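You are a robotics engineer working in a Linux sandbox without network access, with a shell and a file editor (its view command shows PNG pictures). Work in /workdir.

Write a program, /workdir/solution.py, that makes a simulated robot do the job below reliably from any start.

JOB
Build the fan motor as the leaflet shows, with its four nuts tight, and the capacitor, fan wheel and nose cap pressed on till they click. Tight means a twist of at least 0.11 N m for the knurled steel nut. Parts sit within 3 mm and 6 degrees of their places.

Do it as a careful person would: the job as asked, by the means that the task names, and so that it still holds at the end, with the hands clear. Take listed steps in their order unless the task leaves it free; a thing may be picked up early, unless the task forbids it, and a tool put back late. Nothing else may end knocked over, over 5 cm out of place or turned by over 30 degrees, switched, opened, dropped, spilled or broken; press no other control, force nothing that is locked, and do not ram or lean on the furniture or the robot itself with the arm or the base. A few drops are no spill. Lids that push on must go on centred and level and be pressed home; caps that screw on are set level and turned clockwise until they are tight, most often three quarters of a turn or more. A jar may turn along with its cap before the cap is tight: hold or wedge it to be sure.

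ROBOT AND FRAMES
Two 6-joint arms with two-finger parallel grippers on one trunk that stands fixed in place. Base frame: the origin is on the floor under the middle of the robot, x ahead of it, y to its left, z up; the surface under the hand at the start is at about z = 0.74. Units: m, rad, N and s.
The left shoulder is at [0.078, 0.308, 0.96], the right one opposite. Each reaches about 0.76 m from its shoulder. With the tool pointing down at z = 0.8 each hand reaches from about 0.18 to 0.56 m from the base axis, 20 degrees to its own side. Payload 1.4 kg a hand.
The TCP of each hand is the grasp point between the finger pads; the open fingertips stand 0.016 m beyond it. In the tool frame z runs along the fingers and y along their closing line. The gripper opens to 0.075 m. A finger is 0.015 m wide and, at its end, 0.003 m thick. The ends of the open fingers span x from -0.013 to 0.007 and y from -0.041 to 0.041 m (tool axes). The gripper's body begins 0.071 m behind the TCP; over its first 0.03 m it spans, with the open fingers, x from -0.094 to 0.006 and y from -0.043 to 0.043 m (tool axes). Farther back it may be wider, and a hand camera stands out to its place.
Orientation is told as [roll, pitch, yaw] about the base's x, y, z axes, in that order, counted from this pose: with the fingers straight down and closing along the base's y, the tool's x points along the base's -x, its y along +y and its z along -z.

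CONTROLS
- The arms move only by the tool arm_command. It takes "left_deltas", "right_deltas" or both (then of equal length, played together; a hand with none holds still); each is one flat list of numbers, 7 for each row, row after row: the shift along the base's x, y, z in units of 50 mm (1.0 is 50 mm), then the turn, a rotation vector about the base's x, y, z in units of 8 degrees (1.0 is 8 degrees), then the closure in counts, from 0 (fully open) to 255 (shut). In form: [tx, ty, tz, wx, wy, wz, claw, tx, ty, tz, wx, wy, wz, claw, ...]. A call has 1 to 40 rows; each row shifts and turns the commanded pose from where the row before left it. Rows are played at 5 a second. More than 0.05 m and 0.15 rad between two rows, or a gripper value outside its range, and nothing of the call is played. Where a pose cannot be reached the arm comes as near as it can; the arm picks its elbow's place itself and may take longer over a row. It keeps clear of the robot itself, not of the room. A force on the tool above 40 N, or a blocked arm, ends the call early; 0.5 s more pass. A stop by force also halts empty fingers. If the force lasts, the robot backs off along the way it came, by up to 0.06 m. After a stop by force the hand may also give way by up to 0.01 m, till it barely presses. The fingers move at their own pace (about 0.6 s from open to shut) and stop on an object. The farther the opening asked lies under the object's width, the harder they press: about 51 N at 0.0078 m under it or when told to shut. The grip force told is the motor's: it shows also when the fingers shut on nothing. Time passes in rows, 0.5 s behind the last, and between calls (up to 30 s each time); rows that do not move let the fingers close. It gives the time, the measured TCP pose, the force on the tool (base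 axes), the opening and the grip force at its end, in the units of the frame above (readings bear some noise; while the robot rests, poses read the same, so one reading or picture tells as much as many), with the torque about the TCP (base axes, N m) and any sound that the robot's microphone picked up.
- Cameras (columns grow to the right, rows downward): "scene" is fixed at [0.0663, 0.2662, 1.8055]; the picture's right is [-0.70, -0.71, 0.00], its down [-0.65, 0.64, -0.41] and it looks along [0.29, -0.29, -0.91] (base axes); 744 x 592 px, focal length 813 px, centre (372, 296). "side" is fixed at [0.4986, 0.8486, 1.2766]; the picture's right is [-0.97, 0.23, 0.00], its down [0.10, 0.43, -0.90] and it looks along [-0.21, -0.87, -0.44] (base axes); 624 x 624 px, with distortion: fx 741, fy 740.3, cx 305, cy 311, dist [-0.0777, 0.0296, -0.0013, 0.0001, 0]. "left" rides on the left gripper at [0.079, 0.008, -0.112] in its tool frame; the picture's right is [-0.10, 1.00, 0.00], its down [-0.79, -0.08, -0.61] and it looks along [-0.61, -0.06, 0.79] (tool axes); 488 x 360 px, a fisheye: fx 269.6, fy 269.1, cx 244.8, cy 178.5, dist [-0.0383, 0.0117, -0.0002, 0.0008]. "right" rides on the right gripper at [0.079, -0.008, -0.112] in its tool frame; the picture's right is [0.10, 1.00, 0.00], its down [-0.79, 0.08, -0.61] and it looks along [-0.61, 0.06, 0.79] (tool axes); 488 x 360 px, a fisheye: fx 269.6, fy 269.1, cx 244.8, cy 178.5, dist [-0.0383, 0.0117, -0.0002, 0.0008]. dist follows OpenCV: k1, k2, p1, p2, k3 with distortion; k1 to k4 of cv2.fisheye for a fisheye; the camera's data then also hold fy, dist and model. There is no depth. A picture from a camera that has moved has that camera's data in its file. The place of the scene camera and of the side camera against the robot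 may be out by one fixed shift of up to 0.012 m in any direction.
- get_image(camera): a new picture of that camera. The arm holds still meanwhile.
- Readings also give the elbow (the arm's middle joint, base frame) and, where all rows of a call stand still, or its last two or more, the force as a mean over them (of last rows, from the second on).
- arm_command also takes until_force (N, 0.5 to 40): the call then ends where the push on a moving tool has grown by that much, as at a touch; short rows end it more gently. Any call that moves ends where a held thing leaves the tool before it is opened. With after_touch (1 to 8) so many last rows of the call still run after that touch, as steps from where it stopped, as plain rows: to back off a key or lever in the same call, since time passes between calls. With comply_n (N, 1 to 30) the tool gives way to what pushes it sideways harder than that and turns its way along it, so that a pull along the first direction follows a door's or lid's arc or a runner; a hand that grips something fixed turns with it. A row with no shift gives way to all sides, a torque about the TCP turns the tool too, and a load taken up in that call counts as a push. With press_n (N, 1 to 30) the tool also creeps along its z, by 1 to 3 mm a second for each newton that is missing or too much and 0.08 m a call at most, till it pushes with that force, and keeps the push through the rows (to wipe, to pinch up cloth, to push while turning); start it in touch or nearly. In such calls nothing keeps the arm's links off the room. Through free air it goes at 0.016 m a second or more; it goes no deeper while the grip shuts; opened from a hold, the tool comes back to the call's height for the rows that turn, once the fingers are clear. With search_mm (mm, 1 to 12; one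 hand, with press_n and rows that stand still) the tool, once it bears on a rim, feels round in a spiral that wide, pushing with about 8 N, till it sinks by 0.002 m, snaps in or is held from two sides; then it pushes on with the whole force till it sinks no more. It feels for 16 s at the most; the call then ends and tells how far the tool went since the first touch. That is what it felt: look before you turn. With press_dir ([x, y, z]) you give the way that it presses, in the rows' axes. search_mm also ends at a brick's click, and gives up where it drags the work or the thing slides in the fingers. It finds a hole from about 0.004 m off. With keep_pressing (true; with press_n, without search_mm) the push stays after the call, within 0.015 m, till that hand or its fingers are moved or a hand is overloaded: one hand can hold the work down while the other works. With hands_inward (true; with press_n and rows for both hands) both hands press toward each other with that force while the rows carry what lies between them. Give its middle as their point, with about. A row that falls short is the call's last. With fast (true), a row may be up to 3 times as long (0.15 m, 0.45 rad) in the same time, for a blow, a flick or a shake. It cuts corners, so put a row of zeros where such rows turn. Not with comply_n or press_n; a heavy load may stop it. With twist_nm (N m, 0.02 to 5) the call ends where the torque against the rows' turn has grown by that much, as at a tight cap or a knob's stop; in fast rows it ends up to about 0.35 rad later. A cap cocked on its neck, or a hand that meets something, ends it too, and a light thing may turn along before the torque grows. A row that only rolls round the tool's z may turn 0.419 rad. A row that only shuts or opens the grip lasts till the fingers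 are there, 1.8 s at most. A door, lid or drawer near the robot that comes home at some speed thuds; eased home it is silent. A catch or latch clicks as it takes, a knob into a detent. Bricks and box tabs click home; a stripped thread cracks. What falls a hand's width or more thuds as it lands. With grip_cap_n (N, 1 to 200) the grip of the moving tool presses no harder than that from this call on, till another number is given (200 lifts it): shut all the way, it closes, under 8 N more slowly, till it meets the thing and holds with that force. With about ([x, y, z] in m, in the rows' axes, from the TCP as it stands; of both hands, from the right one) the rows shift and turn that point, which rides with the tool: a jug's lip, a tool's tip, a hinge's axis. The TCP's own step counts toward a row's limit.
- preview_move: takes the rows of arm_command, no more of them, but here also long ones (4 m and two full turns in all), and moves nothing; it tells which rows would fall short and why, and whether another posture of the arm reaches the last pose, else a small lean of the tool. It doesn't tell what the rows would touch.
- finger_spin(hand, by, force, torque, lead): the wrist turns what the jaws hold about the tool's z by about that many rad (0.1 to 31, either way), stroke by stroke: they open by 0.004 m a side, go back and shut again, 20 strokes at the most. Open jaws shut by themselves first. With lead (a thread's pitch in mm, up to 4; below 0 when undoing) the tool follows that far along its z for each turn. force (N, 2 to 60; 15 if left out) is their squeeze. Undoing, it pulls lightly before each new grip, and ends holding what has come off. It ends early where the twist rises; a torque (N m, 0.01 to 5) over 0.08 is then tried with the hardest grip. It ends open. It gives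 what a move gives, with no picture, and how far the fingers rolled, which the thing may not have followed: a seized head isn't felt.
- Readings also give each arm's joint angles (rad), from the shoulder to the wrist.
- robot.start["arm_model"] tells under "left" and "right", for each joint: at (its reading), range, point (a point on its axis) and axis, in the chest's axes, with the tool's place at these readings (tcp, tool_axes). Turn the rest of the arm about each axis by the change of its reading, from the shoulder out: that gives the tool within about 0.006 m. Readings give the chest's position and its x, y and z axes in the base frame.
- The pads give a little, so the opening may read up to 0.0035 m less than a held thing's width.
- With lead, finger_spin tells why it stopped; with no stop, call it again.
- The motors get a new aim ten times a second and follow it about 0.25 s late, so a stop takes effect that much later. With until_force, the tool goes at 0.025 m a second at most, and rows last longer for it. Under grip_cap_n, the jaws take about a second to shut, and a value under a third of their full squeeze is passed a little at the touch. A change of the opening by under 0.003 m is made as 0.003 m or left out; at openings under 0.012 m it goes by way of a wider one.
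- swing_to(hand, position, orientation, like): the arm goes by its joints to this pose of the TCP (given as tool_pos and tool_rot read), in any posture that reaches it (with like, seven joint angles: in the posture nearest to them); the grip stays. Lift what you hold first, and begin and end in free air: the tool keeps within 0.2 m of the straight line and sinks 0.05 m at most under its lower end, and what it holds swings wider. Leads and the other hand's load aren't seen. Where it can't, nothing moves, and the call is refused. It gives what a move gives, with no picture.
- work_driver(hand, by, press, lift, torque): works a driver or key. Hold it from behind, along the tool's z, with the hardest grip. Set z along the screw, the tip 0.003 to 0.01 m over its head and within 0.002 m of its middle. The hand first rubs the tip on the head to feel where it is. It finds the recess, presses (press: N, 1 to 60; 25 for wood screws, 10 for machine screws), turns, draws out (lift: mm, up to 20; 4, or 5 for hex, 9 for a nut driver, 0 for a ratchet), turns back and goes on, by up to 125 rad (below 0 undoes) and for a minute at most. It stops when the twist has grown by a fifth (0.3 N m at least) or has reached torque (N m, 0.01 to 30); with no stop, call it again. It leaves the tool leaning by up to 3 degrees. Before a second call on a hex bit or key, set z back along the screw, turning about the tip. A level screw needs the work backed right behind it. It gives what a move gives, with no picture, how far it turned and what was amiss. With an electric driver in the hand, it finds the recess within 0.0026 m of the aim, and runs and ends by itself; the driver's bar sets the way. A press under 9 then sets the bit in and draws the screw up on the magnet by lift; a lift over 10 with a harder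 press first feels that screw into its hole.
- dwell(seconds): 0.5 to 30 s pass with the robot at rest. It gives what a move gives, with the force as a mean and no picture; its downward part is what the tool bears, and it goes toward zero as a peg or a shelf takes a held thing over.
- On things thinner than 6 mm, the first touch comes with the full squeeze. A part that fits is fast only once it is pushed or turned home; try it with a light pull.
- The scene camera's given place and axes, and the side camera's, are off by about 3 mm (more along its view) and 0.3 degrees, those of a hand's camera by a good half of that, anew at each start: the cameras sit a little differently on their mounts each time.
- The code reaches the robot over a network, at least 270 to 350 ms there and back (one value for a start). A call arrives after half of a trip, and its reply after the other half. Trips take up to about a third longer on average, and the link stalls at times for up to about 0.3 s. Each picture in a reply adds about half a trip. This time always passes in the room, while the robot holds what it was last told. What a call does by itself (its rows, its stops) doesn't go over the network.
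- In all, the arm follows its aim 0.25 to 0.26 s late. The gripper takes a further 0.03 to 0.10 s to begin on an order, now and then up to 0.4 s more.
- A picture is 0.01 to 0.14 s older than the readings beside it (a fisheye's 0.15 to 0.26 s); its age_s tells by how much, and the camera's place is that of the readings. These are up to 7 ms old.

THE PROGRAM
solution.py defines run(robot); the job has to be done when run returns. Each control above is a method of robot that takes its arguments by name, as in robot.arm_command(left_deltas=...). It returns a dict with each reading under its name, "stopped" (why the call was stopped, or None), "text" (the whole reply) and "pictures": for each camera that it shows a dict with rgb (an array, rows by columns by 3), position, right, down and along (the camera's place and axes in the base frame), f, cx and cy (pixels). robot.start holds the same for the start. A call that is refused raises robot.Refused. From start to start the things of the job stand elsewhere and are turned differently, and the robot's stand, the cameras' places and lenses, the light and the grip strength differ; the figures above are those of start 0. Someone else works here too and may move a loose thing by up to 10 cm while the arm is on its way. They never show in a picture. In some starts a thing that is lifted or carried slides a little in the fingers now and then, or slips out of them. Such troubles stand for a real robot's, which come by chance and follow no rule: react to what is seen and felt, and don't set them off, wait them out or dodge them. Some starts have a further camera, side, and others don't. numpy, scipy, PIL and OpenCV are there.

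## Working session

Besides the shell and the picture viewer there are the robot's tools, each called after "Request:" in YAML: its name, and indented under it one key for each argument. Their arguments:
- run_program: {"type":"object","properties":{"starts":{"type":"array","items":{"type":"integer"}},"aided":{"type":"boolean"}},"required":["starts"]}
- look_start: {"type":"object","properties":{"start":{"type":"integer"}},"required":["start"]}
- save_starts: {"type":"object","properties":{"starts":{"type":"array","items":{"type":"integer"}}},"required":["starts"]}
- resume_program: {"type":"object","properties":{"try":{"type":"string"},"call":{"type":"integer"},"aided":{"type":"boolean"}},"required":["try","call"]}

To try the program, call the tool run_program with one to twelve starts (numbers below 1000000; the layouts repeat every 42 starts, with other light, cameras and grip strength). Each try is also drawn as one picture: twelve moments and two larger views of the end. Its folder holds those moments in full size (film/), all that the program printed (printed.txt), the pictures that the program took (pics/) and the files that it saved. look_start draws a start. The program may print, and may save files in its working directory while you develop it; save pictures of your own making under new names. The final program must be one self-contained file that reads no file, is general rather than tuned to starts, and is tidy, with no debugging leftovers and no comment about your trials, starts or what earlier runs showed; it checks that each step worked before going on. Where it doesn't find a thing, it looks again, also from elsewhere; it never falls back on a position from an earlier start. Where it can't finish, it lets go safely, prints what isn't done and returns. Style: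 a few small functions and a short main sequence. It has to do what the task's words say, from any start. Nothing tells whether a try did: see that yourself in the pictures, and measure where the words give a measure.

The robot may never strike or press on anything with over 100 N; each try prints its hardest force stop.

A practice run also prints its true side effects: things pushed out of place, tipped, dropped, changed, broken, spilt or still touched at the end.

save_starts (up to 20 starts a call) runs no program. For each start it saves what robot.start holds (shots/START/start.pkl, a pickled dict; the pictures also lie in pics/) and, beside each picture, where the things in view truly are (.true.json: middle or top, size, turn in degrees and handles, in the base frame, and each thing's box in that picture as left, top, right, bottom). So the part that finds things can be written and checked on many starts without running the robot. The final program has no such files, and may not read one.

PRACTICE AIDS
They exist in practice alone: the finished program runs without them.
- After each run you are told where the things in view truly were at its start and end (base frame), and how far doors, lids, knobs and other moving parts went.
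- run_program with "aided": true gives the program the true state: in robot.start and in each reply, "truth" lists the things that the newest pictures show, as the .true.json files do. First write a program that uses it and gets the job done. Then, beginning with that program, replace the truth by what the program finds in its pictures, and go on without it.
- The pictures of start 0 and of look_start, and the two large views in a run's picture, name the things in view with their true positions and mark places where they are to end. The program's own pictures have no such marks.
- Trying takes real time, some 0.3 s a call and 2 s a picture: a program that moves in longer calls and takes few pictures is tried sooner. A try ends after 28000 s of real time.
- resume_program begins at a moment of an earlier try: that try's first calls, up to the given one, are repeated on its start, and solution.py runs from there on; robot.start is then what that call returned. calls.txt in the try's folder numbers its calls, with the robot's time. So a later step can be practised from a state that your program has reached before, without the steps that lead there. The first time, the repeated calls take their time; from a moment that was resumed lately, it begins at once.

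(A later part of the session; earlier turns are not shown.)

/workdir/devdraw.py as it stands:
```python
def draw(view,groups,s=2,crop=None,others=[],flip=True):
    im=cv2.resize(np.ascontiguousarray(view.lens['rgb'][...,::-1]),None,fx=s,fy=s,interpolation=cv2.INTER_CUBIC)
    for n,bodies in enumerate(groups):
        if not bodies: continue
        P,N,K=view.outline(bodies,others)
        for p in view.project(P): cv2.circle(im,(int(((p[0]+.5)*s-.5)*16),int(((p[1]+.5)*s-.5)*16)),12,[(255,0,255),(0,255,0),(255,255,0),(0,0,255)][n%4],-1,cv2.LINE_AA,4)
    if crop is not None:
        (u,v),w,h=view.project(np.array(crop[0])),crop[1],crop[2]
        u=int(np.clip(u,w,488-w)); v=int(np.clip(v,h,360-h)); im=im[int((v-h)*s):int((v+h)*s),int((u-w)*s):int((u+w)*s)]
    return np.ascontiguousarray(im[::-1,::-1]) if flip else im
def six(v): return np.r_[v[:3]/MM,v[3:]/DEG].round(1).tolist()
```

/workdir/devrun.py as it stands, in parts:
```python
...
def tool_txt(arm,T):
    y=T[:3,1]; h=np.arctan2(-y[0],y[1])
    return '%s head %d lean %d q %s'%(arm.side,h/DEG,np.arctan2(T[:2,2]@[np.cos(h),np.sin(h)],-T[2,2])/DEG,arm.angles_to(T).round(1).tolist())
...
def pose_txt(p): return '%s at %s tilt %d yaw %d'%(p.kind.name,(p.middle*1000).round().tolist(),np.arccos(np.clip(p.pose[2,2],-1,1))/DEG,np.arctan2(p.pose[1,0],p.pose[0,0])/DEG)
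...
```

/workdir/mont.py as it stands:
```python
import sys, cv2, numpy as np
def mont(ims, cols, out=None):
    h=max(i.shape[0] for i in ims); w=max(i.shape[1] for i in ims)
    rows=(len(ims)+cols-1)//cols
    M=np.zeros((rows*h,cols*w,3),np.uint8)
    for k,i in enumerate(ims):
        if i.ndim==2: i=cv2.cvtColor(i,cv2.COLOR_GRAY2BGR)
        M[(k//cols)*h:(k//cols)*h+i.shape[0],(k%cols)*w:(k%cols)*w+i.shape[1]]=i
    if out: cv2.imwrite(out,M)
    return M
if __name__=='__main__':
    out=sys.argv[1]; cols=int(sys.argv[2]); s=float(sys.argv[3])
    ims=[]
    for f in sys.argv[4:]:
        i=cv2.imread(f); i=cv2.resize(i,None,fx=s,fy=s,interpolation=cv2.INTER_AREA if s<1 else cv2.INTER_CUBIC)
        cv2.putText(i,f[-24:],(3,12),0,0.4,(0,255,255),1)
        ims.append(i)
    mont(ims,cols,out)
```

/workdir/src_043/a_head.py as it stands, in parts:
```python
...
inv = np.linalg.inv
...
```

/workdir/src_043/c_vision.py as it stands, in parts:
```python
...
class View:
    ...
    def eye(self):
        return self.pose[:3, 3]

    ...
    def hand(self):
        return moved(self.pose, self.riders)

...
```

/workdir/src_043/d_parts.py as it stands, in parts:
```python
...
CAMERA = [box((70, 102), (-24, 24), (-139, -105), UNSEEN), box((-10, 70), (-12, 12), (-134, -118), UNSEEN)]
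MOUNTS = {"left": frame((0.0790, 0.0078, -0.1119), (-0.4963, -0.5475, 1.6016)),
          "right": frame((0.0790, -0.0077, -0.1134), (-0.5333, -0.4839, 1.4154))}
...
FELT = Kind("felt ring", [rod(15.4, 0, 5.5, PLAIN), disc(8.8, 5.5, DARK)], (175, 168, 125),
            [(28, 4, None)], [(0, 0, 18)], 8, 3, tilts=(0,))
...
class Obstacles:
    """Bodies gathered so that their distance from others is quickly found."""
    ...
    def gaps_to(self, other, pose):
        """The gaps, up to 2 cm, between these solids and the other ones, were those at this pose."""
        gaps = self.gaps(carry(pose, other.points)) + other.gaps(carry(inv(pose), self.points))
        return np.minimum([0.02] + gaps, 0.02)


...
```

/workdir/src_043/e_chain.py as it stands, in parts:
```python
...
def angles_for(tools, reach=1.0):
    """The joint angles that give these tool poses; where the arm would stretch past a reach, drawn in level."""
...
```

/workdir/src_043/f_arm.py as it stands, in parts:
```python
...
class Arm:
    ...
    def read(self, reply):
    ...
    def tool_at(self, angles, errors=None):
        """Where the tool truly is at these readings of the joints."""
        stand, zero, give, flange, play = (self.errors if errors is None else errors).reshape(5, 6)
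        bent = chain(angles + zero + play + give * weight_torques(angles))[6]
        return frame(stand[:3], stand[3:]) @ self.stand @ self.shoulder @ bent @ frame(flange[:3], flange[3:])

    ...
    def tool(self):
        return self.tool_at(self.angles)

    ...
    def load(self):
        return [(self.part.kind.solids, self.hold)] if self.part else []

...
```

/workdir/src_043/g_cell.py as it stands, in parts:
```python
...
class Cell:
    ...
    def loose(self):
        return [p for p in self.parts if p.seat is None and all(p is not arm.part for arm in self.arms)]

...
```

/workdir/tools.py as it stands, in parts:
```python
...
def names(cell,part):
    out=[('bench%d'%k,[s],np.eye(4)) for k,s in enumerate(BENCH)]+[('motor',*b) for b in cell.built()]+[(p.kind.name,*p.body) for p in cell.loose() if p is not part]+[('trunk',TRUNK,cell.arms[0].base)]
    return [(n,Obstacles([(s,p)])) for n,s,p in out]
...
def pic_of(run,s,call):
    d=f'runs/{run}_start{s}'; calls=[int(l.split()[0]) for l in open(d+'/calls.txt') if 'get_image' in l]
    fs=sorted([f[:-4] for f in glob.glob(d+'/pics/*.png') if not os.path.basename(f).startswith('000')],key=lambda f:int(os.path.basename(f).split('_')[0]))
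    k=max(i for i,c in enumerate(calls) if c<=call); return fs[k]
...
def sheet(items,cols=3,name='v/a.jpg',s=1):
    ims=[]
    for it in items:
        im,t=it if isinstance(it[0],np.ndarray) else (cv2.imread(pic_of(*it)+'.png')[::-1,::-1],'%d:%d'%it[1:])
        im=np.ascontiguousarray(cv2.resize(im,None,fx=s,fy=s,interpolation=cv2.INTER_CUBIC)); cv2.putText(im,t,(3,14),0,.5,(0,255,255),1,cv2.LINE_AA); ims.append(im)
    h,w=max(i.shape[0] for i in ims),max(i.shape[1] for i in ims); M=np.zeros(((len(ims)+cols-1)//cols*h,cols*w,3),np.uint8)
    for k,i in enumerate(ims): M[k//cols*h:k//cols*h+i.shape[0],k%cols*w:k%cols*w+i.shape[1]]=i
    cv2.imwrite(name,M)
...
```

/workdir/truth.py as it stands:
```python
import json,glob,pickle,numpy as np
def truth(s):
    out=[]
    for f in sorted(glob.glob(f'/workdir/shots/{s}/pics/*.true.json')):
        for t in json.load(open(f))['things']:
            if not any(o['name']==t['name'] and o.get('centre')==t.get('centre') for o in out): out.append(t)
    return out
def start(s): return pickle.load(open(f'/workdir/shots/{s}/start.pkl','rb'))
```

```bash
cd /workdir && cat > t111.py <<'E'
import sys
exec(open('dev.py').read())
run=sys.argv[1]; items=[]
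for s in map(int,sys.argv[2:]):
    im=cv2.imread(pic_of(run,s,99999)+'.png')[::-1,::-1]
    items.append((im[60:330,110:380].copy(),str(s)))
    f=sorted(glob.glob(f'runs/{run}_start{s}/film/*.png'))[-1]; im=cv2.imread(f); h,w=im.shape[:2]
    items.append((cv2.resize(im,(int(w*270/h),270)),'end'))
sheet(items,4,s=1.4)
E
python3 t111.py 044 352010 452729 275751 335183 270003 162569 && tail -3 runs/044_start270003/calls.txt
```

```text
1172 2569.2 s arm_command
1173 2569.5 s get_image
1174 2576.3 s arm_command
```

View /workdir/v/a.jpg

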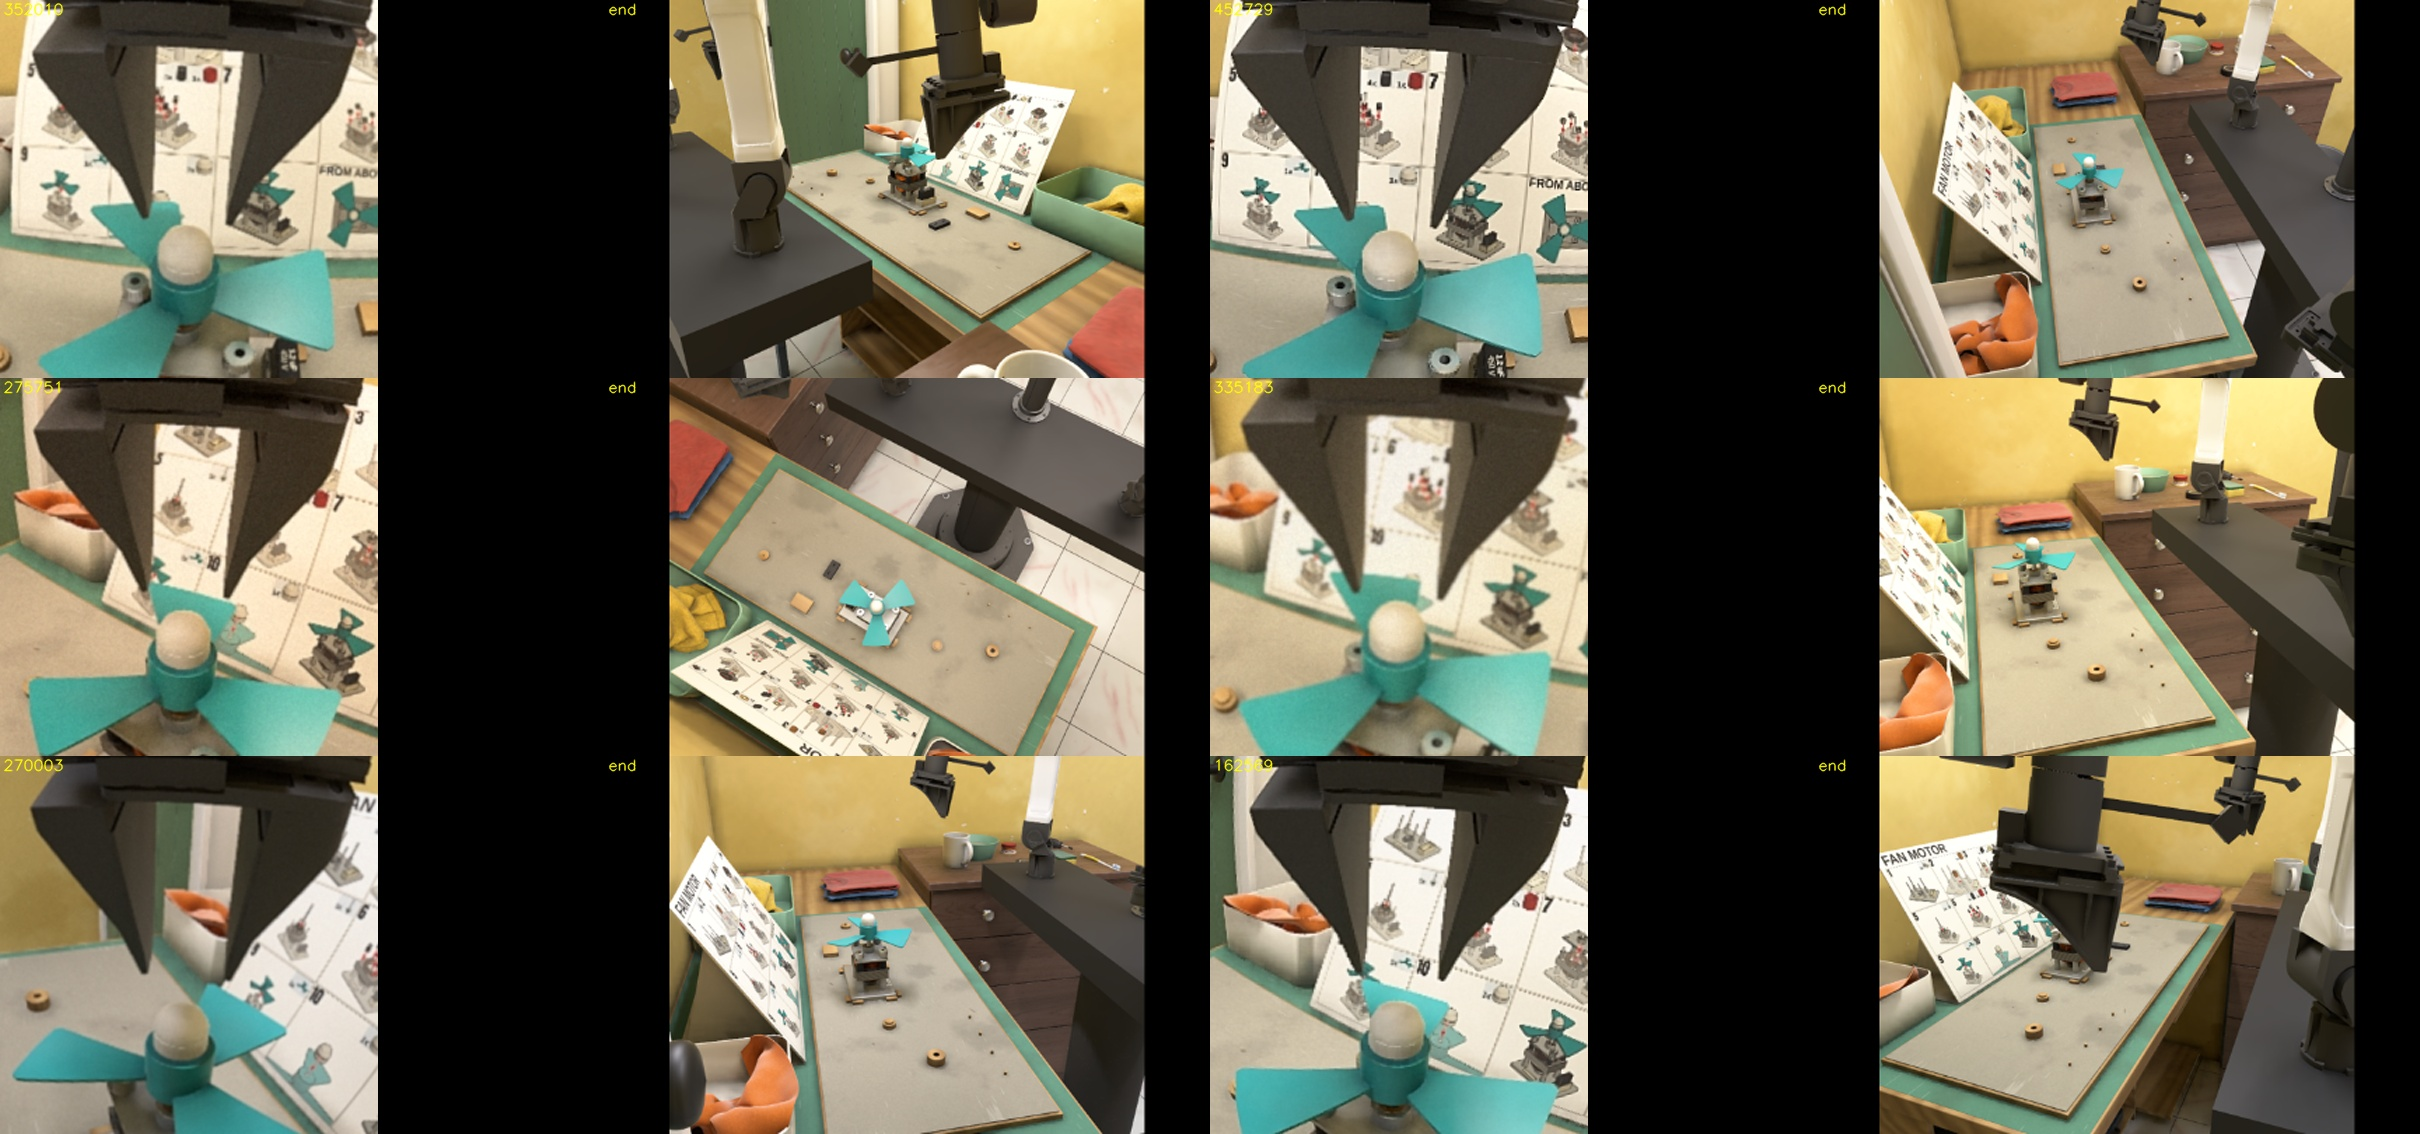

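Request:
run_program:
  starts: [406509,659649,772015,845582]
  aided: false

```text
start 406509: the program ran to its end; ended at 2450 s after 944 calls; force stops 0; side effects: none; picture: runs/045_start406509/film.png
truly, at the start (base frame, m): bronze bush middle [0.298, -0.093, 0.759], turned -115.0 degrees; oil felt ring middle [0.379, 0.08, 0.762], turned -90.0 degrees; wound motor core middle [0.419, 0.182, 0.769], turned -132.0 degrees; motor rotor middle [0.232, 0.026, 0.813], turned 33.0 degrees; red shaft collar middle [0.421, 0.106, 0.757], turned -147.0 degrees; black stud sleeve middle [0.423, 0.264, 0.76], turned -68.0 degrees; black stud sleeve middle [0.284, 0.136, 0.76], turned 123.0 degrees; black stud sleeve middle [0.305, 0.198, 0.76], turned 61.0 degrees; black stud sleeve middle [0.224, -0.019, 0.76], turned -158.0 degrees; bearing plate middle [0.449, -0.23, 0.769], turned -90.0 degrees; knurled steel nut middle [0.212, -0.148, 0.758], turned -64.0 degrees; knurled steel nut middle [0.195, -0.326, 0.758], turned -118.0 degrees; knurled steel nut middle [0.245, -0.493, 0.747], turned 76.0 degrees; knurled steel nut middle [0.233, -0.404, 0.758], turned 7.0 degrees; black run capacitor middle [0.21, -0.215, 0.758], turned 153.0 degrees; teal fan wheel middle [0.399, -0.378, 0.77], turned -90.0 degrees
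truly, at the end (base frame, m): bronze bush middle [0.389, -0.06, 0.769], turned -126.0 degrees; oil felt ring middle [0.388, -0.06, 0.772], turned -59.0 degrees; wound motor core middle [0.389, -0.059, 0.796], turned 90.0 degrees; motor rotor middle [0.389, -0.06, 0.825], turned -8.0 degrees; red shaft collar middle [0.388, -0.06, 0.813], turned -138.0 degrees; black stud sleeve middle [0.367, -0.09, 0.814], turned -174.0 degrees; black stud sleeve middle [0.368, -0.029, 0.814], turned 138.0 degrees; black stud sleeve middle [0.409, -0.09, 0.814], turned 63.0 degrees; black stud sleeve middle [0.41, -0.03, 0.814], turned -86.0 degrees; bearing plate middle [0.389, -0.059, 0.831], turned -91.0 degrees; knurled steel nut middle [0.41, -0.03, 0.834], turned -158.0 degrees; knurled steel nut middle [0.41, -0.09, 0.834], turned 34.0 degrees; knurled steel nut middle [0.368, -0.029, 0.834], turned 147.0 degrees; knurled steel nut middle [0.368, -0.089, 0.834], turned 115.0 degrees; black run capacitor middle [0.389, -0.128, 0.779], turned 89.0 degrees; teal fan wheel middle [0.389, -0.067, 0.868], turned -90.0 degrees
trying again: the red collar is not where it was

start 659649: the program ran to its end; ended at 2170 s after 891 calls; force stops 0; side effects: none; picture: runs/045_start659649/film.png
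truly, at the start (base frame, m): bronze bush middle [0.446, 0.036, 0.759], turned 95.0 degrees; oil felt ring middle [0.429, 0.08, 0.762], turned -90.0 degrees; wound motor core middle [0.454, 0.148, 0.769], turned -179.0 degrees; motor rotor middle [0.318, 0.124, 0.813], turned 172.0 degrees; red shaft collar middle [0.359, 0.016, 0.757], turned -21.0 degrees; black stud sleeve middle [0.4, 0.227, 0.76], turned -168.0 degrees; black stud sleeve middle [0.323, 0.075, 0.76], turned 9.0 degrees; black stud sleeve middle [0.309, -0.097, 0.76], turned 152.0 degrees; black stud sleeve middle [0.297, -0.036, 0.76], turned -124.0 degrees; bearing plate middle [0.499, -0.23, 0.769], turned -90.0 degrees; knurled steel nut middle [0.254, -0.048, 0.758], turned -168.0 degrees; knurled steel nut middle [0.254, -0.238, 0.758], turned -55.0 degrees; knurled steel nut middle [0.323, -0.319, 0.758], turned -65.0 degrees; knurled steel nut middle [0.336, -0.401, 0.758], turned 49.0 degrees; black run capacitor middle [0.262, -0.174, 0.758], turned 121.0 degrees; teal fan wheel middle [0.446, -0.421, 0.764], turned -2.0 degrees
truly, at the end (base frame, m): bronze bush middle [0.439, -0.059, 0.769], turned 113.0 degrees; oil felt ring middle [0.439, -0.059, 0.772], turned -136.0 degrees; wound motor core middle [0.439, -0.059, 0.796], turned 90.0 degrees; motor rotor middle [0.439, -0.059, 0.825], turned 157.0 degrees; red shaft collar middle [0.439, -0.06, 0.813], turned -80.0 degrees; black stud sleeve middle [0.418, -0.029, 0.814], turned 160.0 degrees; black stud sleeve middle [0.418, -0.089, 0.814], turned -7.0 degrees; black stud sleeve middle [0.459, -0.09, 0.814], turned 63.0 degrees; black stud sleeve middle [0.46, -0.03, 0.814], turned -122.0 degrees; bearing plate middle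 [0.439, -0.059, 0.831], turned -91.0 degrees; knurled steel nut middle [0.418, -0.09, 0.834], turned 94.0 degrees; knurled steel nut middle [0.419, -0.03, 0.834], turned -146.0 degrees; knurled steel nut middle [0.46, -0.09, 0.834], turned -141.0 degrees; knurled steel nut middle [0.461, -0.03, 0.834], turned 62.0 degrees; black run capacitor middle [0.439, -0.128, 0.779], turned 89.0 degrees; teal fan wheel middle [0.446, -0.056, 0.868], turned 30.0 degrees

start 772015: the program ran to its end; ended at 402 s after 175 calls; force stops 0; side effects: fan felt is still touched; picture: runs/045_start772015/film.png
truly, at the start (base frame, m): bronze bush middle [0.633, 0.058, 0.759], turned -146.0 degrees; oil felt ring middle [0.529, 0.08, 0.762], turned -90.0 degrees; wound motor core middle [0.585, 0.181, 0.769], turned 56.0 degrees; motor rotor middle [0.416, 0.011, 0.813], turned -114.0 degrees; red shaft collar middle [0.441, -0.05, 0.757], turned -60.0 degrees; black stud sleeve middle [0.407, 0.312, 0.76], turned -141.0 degrees; black stud sleeve middle [0.373, 0.063, 0.76], turned 30.0 degrees; black stud sleeve middle [0.58, 0.112, 0.76], turned -14.0 degrees; black stud sleeve middle [0.436, 0.159, 0.76], turned 1.0 degrees; bearing plate middle [0.599, -0.23, 0.769], turned -90.0 degrees; knurled steel nut middle [0.336, -0.093, 0.747], turned 96.0 degrees; knurled steel nut middle [0.422, -0.278, 0.758], turned 104.0 degrees; knurled steel nut middle [0.486, -0.487, 0.747], turned 138.0 degrees; knurled steel nut middle [0.378, -0.485, 0.747], turned -147.0 degrees; black run capacitor middle [0.459, -0.219, 0.758], turned 9.0 degrees; teal fan wheel middle [0.549, -0.378, 0.77], turned -90.0 degrees
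truly, at the end (base frame, m): bronze bush middle [0.539, -0.06, 0.769], turned -175.0 degrees; oil felt ring middle [0.268, 0.439, 0.991], turned -36.0 degrees; wound motor core middle [0.585, 0.181, 0.769], turned 56.0 degrees; motor rotor middle [0.416, 0.011, 0.813], turned -114.0 degrees; red shaft collar middle [0.441, -0.05, 0.757], turned -60.0 degrees; black stud sleeve middle [0.407, 0.312, 0.76], turned -141.0 degrees; black stud sleeve middle [0.373, 0.063, 0.76], turned 30.0 degrees; black stud sleeve middle [0.58, 0.112, 0.76], turned -14.0 degrees; black stud sleeve middle [0.436, 0.159, 0.76], turned 1.0 degrees; bearing plate middle [0.599, -0.23, 0.769], turned -90.0 degrees; knurled steel nut middle [0.336, -0.093, 0.747], turned 96.0 degrees; knurled steel nut middle [0.422, -0.278, 0.758], turned 104.0 degrees; knurled steel nut middle [0.486, -0.487, 0.747], turned 138.0 degrees; knurled steel nut middle [0.378, -0.485, 0.747], turned -147.0 degrees; black run capacitor middle [0.539, -0.128, 0.78], turned 90.0 degrees; teal fan wheel middle [0.549, -0.378, 0.77], turned -90.0 degrees
trying again: there is no free way
trying again: there is no free way
trying again: there is no free way
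trying again: there is no free way
trying again: there is no free way
trying again: there is no free way
trying again: there is no free way
trying again: there is no free way
trying again: there is no free way
trying again: there is no free way
trying again: there is no free way
trying again: there is no free way
trying again: there is no free way
trying again: there is no free way
stopped: the felt ring could not be put in - not done: felt ring, core, rotor, red collar, sleeve, sleeve, sleeve, sleeve, bearing plate, nut, nut, nut, nut, fan wheel, nose cap

start 845582: the program ran to its end; ended at 2198 s after 897 calls; force stops 0; side effects: none; picture: runs/045_start845582/film.png
truly, at the start (base frame, m): bronze bush middle [0.528, -0.113, 0.759], turned 16.0 degrees; oil felt ring middle [0.429, -0.02, 0.762], turned -90.0 degrees; wound motor core middle [0.484, 0.09, 0.769], turned -90.0 degrees; motor rotor middle [0.299, 0.003, 0.813], turned -122.0 degrees; red shaft collar middle [0.486, 0.006, 0.757], turned -107.0 degrees; black stud sleeve middle [0.371, 0.186, 0.76], turned 144.0 degrees; black stud sleeve middle [0.288, -0.176, 0.76], turned -62.0 degrees; black stud sleeve middle [0.397, 0.023, 0.76], turned 104.0 degrees; black stud sleeve middle [0.288, -0.067, 0.76], turned -31.0 degrees; bearing plate middle [0.499, -0.33, 0.769], turned -90.0 degrees; knurled steel nut middle [0.245, -0.317, 0.758], turned 153.0 degrees; knurled steel nut middle [0.41, -0.368, 0.758], turned -4.0 degrees; knurled steel nut middle [0.34, -0.543, 0.758], turned -41.0 degrees; knurled steel nut middle [0.355, -0.402, 0.758], turned 88.0 degrees; black run capacitor middle [0.386, -0.313, 0.77], turned -90.0 degrees; teal fan wheel middle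 [0.449, -0.497, 0.769], turned -89.0 degrees
truly, at the end (base frame, m): bronze bush middle [0.439, -0.16, 0.769], turned 60.0 degrees; oil felt ring middle [0.439, -0.16, 0.772], turned 90.0 degrees; wound motor core middle [0.439, -0.161, 0.796], turned -91.0 degrees; motor rotor middle [0.44, -0.161, 0.825], turned -168.0 degrees; red shaft collar middle [0.439, -0.161, 0.813], turned -105.0 degrees; black stud sleeve middle [0.46, -0.19, 0.814], turned -173.0 degrees; black stud sleeve middle [0.419, -0.13, 0.814], turned -15.0 degrees; black stud sleeve middle [0.461, -0.131, 0.814], turned 93.0 degrees; black stud sleeve middle [0.418, -0.19, 0.814], turned -47.0 degrees; bearing plate middle [0.44, -0.16, 0.831], turned -91.0 degrees; knurled steel nut middle [0.418, -0.19, 0.834], turned -120.0 degrees; knurled steel nut middle [0.46, -0.19, 0.834], turned -59.0 degrees; knurled steel nut middle [0.419, -0.13, 0.834], turned -28.0 degrees; knurled steel nut middle [0.461, -0.13, 0.834], turned 120.0 degrees; black run capacitor middle [0.439, -0.228, 0.78], turned -91.0 degrees; teal fan wheel middle [0.44, -0.168, 0.868], turned -90.0 degrees
trying again: the red collar is not where it was
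```

```bash
cd /workdir && sed -n '120,175p' runs/045_start772015/calls.txt | awk '{printf "%s:%s:%s ",$1,$2,substr($4,1,3)}'; echo; cat > t110.py <<'E'
exec(open('dev.py').read())
calls=[int(l.split()[0]) for l in open('runs/045_start772015/calls.txt') if 'get_image' in l]
print(calls[-12:])
f=sorted(glob.glob('runs/045_start772015/film/*.png'))
sheet([('045',772015,c) for c in calls[-8:]]+[(cv2.resize(cv2.imread(f[-1]),(488,388)),'end')],3)
E
python3 t110.py
```

```text
120:283.4:arm 121:283.7:get 122:286.3:arm 123:287.7:arm 124:289.0:arm 125:290.1:arm 126:291.1:arm 127:292.2:arm 128:293.2:arm 129:294.3:arm 130:295.6:arm 131:296.6:swi 132:298.2:arm 133:299.9:arm 134:300.2:get 135:305.4:arm 136:312.0:arm 137:319.2:arm 138:319.6:get 139:322.0:arm 140:322.3:get 141:324.3:arm 142:325.6:arm 143:325.9:get 144:327.5:arm 145:328.8:arm 146:329.1:get 147:333.7:swi 148:335.3:arm 149:337.9:swi 150:339.6:arm 151:342.2:swi 152:343.8:arm 153:346.8:swi 154:348.4:arm 155:351.1:swi 156:352.8:arm 157:355.4:swi 158:357.1:arm 159:359.7:swi 160:361.4:arm 161:364.1:swi 162:365.8:arm 163:368.6:swi 164:370.2:arm 165:373.2:swi 166:374.8:arm 167:378.0:swi 168:379.6:arm 169:382.8:swi 170:384.5:arm 171:387.6:swi 172:389.3:arm 173:392.4:swi 174:394.0:arm 175:402.1:arm 
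[102, 105, 109, 114, 117, 119, 121, 134, 138, 140, 143, 146]
```

View /workdir/v/a.jpg

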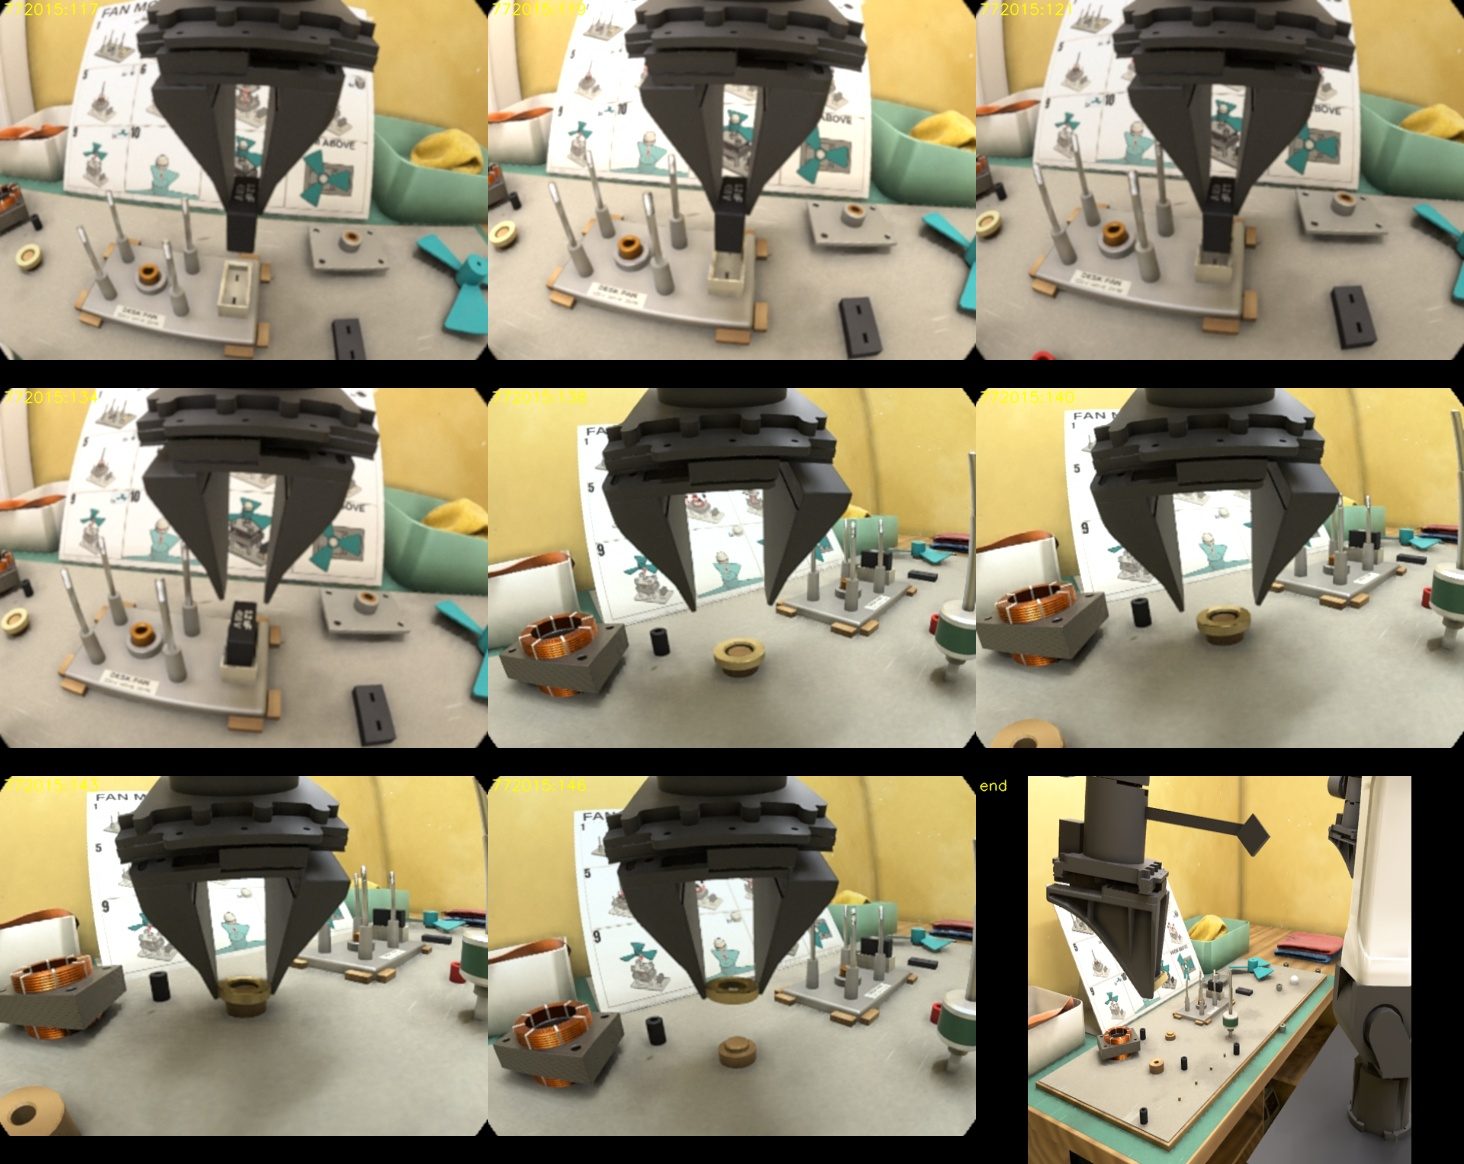

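```bash
cd /workdir && grep -h "MOVE.*felt" -A6 runs/040_start713005/log.txt | cut -c1-230 | head -12; sed -n '/===== 02ring/,/===== 03/p' runs/040_start713005/log.txt | grep "cross ends"; cat > t112.py <<'E'
exec(open('dev.py').read())
import json
cell=load(R,'runs/040_start713005/ck_01capacitor.pkl')
for p in cell.loose(): print(pose_txt(p))
part=[p for p in cell.loose() if p.kind is FELT][0]
for c in (138,140,143,146):
    d=json.load(open(pic_of('045',772015,c)+'.json')); T=np.eye(4); T[:3,:3]=np.array([d['right'],d['down'],d['along']]).T; T[:3,3]=d['position']
    arm=cell.arms[0]; rd=T@inv(MOUNTS['left']); q=angles_for(inv(arm.shoulder)@rd); tool=arm.tool_at(q)
    H=Obstacles(hand(.025)+[(CAMERA,np.eye(4))])
    g=sorted((o.gaps_to(H,tool).min(),n) for n,o in names(cell,part))[:4]
    print(c,(tool[:3,3]*1000).round(),tool_txt(arm,tool),q.round(2),['%s %.1f'%(n,x*1000) for x,n in g])
E
timeout 100 python3 t112.py; cat src/h_plan.py | sed -n '1,175p'
```

```text
MOVE seat 13.7 felt ring at [-10.0, 140.0, 10.0] tilt 1 yaw 0 left head -45 lean 40 q [-0.4, 0.8, 0.1, 0.0, -0.3, 0.3] -> left head -44 lean 39 q [-0.6, 1.0, -0.4, 0.3, -0.1, 0.1] 
   cross ends [10.1 20. ] margin 2.0 top 0.248
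   cross ends [20.  17.9] margin 1.9 top 0.248
   look q 0.50 n 619 [0.2, -1.6, -2.3, 0.1, 0.2, -0.0]
  refit felt ring q 0.76 n 93 [-0.2, 1.7, -0.0, -0.0, 0.1, 0.0]
  other   own 0.68
   settle [-0.2, -0.3, -1.4] lead [ 0.1  0.1  0.3 -0.4 -0.2  0.2]
   cross ends [10.1 20. ] margin 2.0 top 0.248
   cross ends [20.  17.9] margin 1.9 top 0.248
   cross ends [20.   9.8] margin 1.9 top 0.165
bearing plate at [59.0, -170.0, 12.0] tilt 0 yaw 0
felt ring at [-10.0, 140.0, 10.0] tilt 1 yaw 0
fan wheel at [10.0, -309.0, 18.0] tilt 0 yaw 0
core at [46.0, 241.0, 18.0] tilt 0 yaw -34
red collar at [-98.0, 11.0, 7.0] tilt 0 yaw 0
sleeve at [-103.0, 219.0, 9.0] tilt 0 yaw 0
sleeve at [-132.0, 371.0, 9.0] tilt 0 yaw 0
sleeve at [-166.0, 123.0, 9.0] tilt 0 yaw 0
sleeve at [41.0, 172.0, 9.0] tilt 0 yaw 0
nut at [-203.0, -33.0, -2.0] tilt 0 yaw 0
nut at [-163.0, -423.0, -3.0] tilt 0 yaw 0
nut at [-118.0, -218.0, 8.0] tilt 0 yaw 0
rotor at [-123.0, 71.0, 34.0] tilt 0 yaw 0
nose cap at [-137.0, -283.0, 13.0] tilt 0 yaw 0
nut at [-53.0, -425.0, -3.0] tilt 0 yaw 0
138 [-17. 146.  55.] left head -30 lean 39 q [-0.4, 0.7, 0.1, 0.1, -0.1, 0.1] [-0.41  0.7   0.15  0.05 -0.09  0.08] ['bearing plate 20.0', 'bench0 20.0', 'bench1 20.0', 'bench10 20.0']
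140 [-17. 144.  32.] left head -31 lean 39 q [-0.4, 0.8, 0.1, 0.0, -0.1, 0.1] [-0.41  0.76  0.14  0.01 -0.09  0.08] ['bench10 5.4', 'bench0 15.7', 'bearing plate 20.0', 'bench1 20.0']
143 [-14. 142.  21.] left head -31 lean 39 q [-0.4, 0.8, 0.1, -0.0, -0.1, 0.1] [-0.41  0.79  0.13 -0.02 -0.09  0.08] ['bench10 0.9', 'bench0 4.6', 'bench1 14.6', 'bearing plate 20.0']
146 [-14. 143.  54.] left head -31 lean 39 q [-0.4, 0.7, 0.1, 0.1, -0.1, 0.1] [-0.41  0.72  0.11  0.08 -0.09  0.08] ['bearing plate 20.0', 'bench0 20.0', 'bench1 20.0', 'bench10 20.0']
# ---------------------------------------------------------------- choosing a grasp and a way

LEANS = np.array([frame(turn=-Y * lean * DEG) for lean in range(-35, 56, 5)])
TIPS = np.array([(0.007, 0, 0.016), (-0.0055, 0, 0.016)])
PINCH = np.array([-0.001, 0, 0.009])
TO_TAKE, TO_FREE = 0.012, 0.006  # how much wider than a part the fingers open
MEETING = [(0.37, 0, 0.92), (0.31, 0, 0.92)]  # where the hands meet, in the robot's frame
BACK_OFF = frame(-0.07 * Z)  # how a hand draws back from the other
Move = namedtuple("Move", "cost arm width hold goal way", defaults=(np.inf, None, None, None, None, None))


def cheapest(moves):
    return min(moves, key=lambda move: move.cost, default=Move())


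def spun(pose, turns):
    """The poses that look like this one."""
    return np.array([pose @ frame(turn=Z * k * 2 * np.pi / turns) for k in range(turns)])


def grasps(kind, pose):
    """The tool poses that grip a part, and the widths between the fingers."""
    tools, widths = [], []
    for width, height, axis in kind.grips:
        if axis is None and abs(pose[2, 2]) > 0.8:
            axes = spun(pose, ROUND)[:, :3, 1]
        else:
            axes = np.outer((1, -1), unit(np.cross(pose[:3, 2], Z)) if axis is None else pose[:3, :3] @ axis)
        place = carry(pose, Z * height)
        floor = floor_at(place)
        sunk = min(0.0055, place[2] - floor - MM)
        for across in axes[np.abs(axes[:, 2]) < 0.3]:
            upright, back = np.eye(4), unit(np.cross(Z, across))
            upright[:3, :3] = np.c_[back, across, np.cross(back, across)]
            leaning = upright @ LEANS
            rise = (leaning[:, 2, :3] @ (PINCH - TIPS).T).max(1, keepdims=True) - sunk
            step = (floor_at(place - 0.016 * back) - floor_at(place + 0.016 * back)) * (floor < 0)  # the mat's edge
            leaning[:, :3, 3] = place - leaning[:, :3, :3] @ PINCH + Z * (rise + 0.18 * abs(step)) + 0.27 * step * back
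            tools, widths = tools + list(leaning), widths + [width] * len(LEANS)
    return np.array(tools).reshape(-1, 4, 4), widths


def crowding(world, bodies, poses):
    """A cost that grows as the bodies come near to things on a way through some poses; infinite if they collide."""
    cost = 0
    for pose in poses:
        gaps = world.gaps_to(bodies, pose)
        if (least := gaps.min()) < -1.5 * MM:
            return np.inf
        cost = max(cost, 3 * np.exp(-gaps / (1.5 * MM)).sum() + np.exp(-least / (5 * MM)) + 30 * (least < 0.3 * MM))
        if least > 0.012:
            break
    return cost


class Planner:
    """Weighs the ways to get one part to its seat."""

    def __init__(self, cell, part, seat):
        self.cell, self.part, self.kind, self.memory = cell, part, part.kind, {}
        self.seats = raised(cell.motor @ spun(seat, self.kind.turns), self.kind.drop)
        self.room = cell.room(cell.arms[0], but=part)
        self.world, self.trunk = Obstacles(self.room), Obstacles(self.room[-1:])

    def crowded(self, tool, width, spare):
        key = (width, spare, (tool * 1e4 + 0.37).round().astype(int).tobytes())
        if key not in self.memory:
            way = (self.cell.arms[0].above(tool, height) for height in (0, 0.012, 0.025, 0.04, 0.06))
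            fingers = swept_hand(width - MM, width + spare)
            self.memory[key] = crowding(self.world, fingers, way)
            if tool[0, 3] < self.room[-1][1][0, 3] + 0.35:  # the robot shies away from its own trunk
                self.memory[key] += 600 * (0.02 - self.trunk.gaps_to(fingers, tool).min())
        return self.memory[key]

    def taking(self, arm, tool, width, pose, itself):
        """The cost of a grasp: for what is near the hand, and for the share of the part that its camera cannot see."""
        eye = (arm.above(tool, 0.02) @ arm.mount)[:3, 3]
        unseen = hidden(self.room, eye, carry(pose, self.kind.solids[0].points)).mean()
        return (crowding(itself, swept_hand(width + TO_TAKE, width + TO_TAKE), [tool, raised(tool, 0.015)])
                + self.crowded(tool, width, TO_TAKE) + 6 * unseen)

    def shunned(self, arm, tools):
        """A cost for tool poses like those in which the arm has failed."""
        return sum(3 * np.exp(-(((tools - tool) * (1.6, 1.6, 1.6, 30)) ** 2).sum((-1, -2)))
                   for other, tool in self.cell.failed if other is arm)

    def best(self, pose, goals, extras, way, arms=None, beside=()):
        """The best move from a pose to one of some goals, each with an extra cost. Bodies beside go with the part."""
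        best, kind = Move(), self.kind
        itself = Obstacles(moved(pose, [(kind.solids, np.eye(4)), *beside]))
        picks, widths = grasps(kind, pose)
        turns = (0, -0.4, -0.8) if kind is NUT and way == "seat" else (0,)
        grips = inv(pose) @ picks
        if way == "mat" and kind.turns == ROUND:  # any of its diameters may be the one that it is tilted about
            grips = np.array([frame(turn=-Z * np.arctan2(grip[1, 1], grip[0, 1])) @ grip for grip in grips])
        places = np.array([goals[:, None] @ frame(turn=Z * turn) @ grips for turn in turns])
        lean = None if way == "hand" else 20 * DEG
        rise = 0.03 if way == "mat" else kind.depth + 0.02
        after = places[0] @ BACK_OFF if way == "hand" else raised(places[0], rise)
        for arm in arms or self.cell.arms:
            costs = strain(arm, picks) + strain(arm, raised(picks, 0.03)) + extras[:, None]
            costs += self.shunned(arm, picks) + self.shunned(arm, places[0])
            if way == "hand":  # the wrist keeps to its own side
                costs[places[0, ..., 1, 2] * np.sign(arm.shoulder[1, 3]) > -0.5] = np.inf
            if way == "seat":
                costs += 8 * (places[0, ..., 2, 2] > -0.73)  # the wrist yields where the fingers lean far
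            if len(turns) > 1:
                costs[:, picks[:, 2, 0] > -0.1] = np.inf  # only a view from the side shows which way up a nut is
            able = np.isfinite(costs)
            costs[able] += strain(arm, places[:, able], lean).mean(0) + strain(arm, after[able], lean)
            taking = {}
            for g, k in zip(*np.unravel_index(np.argsort(costs, axis=None), costs.shape)):
                cost, width = costs[g, k], widths[k]
                if cost >= best.cost:
                    break
                if way != "seat" and k not in taking:
                    taking[k] = self.taking(arm, picks[k], width, pose, itself)
                for place in places[:, g, k]:
                    if cost + taking.get(k, 0) < best.cost:
                        cost += self.crowded(place, width, TO_FREE) / len(turns)
                if cost < best.cost and k not in taking:
                    taking[k] = self.taking(arm, picks[k], width, pose, itself)
                if cost + taking.get(k, 0) < best.cost:
                    hold = inv(picks[k]) @ pose
                    best = Move(cost + taking[k], arm, width, hold, places[0, g, k] @ hold, way)
        return best

    def to_seat(self, pose, **limits):
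        """The best move of an upright part to its seat."""
        return self.best(pose, self.seats, np.zeros(len(self.seats)), "seat", **limits) if pose[2, 2] > 0.8 else Move()

    def meetings(self):
        """For each giving arm: the poses in which the other hand can take the part, their costs, and that hand."""
        found = []
        for giver, taker in itertools.permutations(self.cell.arms):
            last = self.to_seat(self.seats[0], arms=[taker])
            tools = np.vstack([hand_poses(carry(taker.base, point), np.arange(-12, 12) * 15 * DEG, [0, 0.2, 0.4])
                               for point in MEETING])
            for hold in spun(last.hold, min(self.kind.turns, 12)) if last.arm else []:
                waiting = moved(inv(hold), hand(last.width + TO_TAKE) + [(CAMERA, np.eye(4))])
                costs = 2 * strain(taker, tools) + last.cost
                found.append((giver, (tools @ hold)[costs < last.cost + 6], costs[costs < last.cost + 6], waiting))
        return found

    def to_hand(self, pose):
        """The best move of a part that lies on the mat to where the other hand can take it upright."""
        if floor_at(carry(pose, self.kind.middle)) < 0:
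            return Move()
        return cheapest(self.best(pose, goals, costs, "hand", [giver], waiting)
                        for giver, goals, costs, waiting in self.meetings)

    def free_spots(self):
        """A few places on the mat, far apart, with room to set the part down."""
        spots = np.mgrid[-0.15:0.08:0.02, -0.3:0.3:0.02, 0:1].reshape(3, -1).T
        points = self.world.points[(self.world.points[:, 2] > 0) & (self.world.points[:, 2] < 0.15)]
        room = cdist(spots[:, :2], points[:, :2]).min(1) - self.kind.radius
        chosen = []
        while room.max() > 0.015 and len(chosen) < 7:
            chosen.append(spots[np.argmax(np.minimum(room, 0.05) - 0.05 * np.abs(spots[:, 1]) - (room <= 0.015))])
            room[np.linalg.norm(spots - chosen[-1], axis=1) < 0.075] = 0
        return chosen

    def stages(self, tilt, ways):
        """Poses in which to let go of the part so that it comes to rest with a tilt; with the costs from there on."""
        kind, goals, extras = self.kind, [], []
        slips = [0, 20, -20][:3 if kind.lying else 1] + [40, -40] * (kind is NOSE)
        for spot in self.free_spots():
            cost = None
            for yaw in range(0, 360, 45 if tilt else 15):
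                if cost is None or tilt or kind.turns < ROUND:
                    cost = cheapest(way(resting(kind, spot, tilt, yaw)) for way in ways).cost + 5
                for slip in slips:
                    alike = spun(resting(kind, spot, tilt + slip, yaw), 2 if tilt % 180 else 1)
                    goals, extras = goals + list(alike), extras + [cost + 0.15 * abs(slip)] * len(alike)
```

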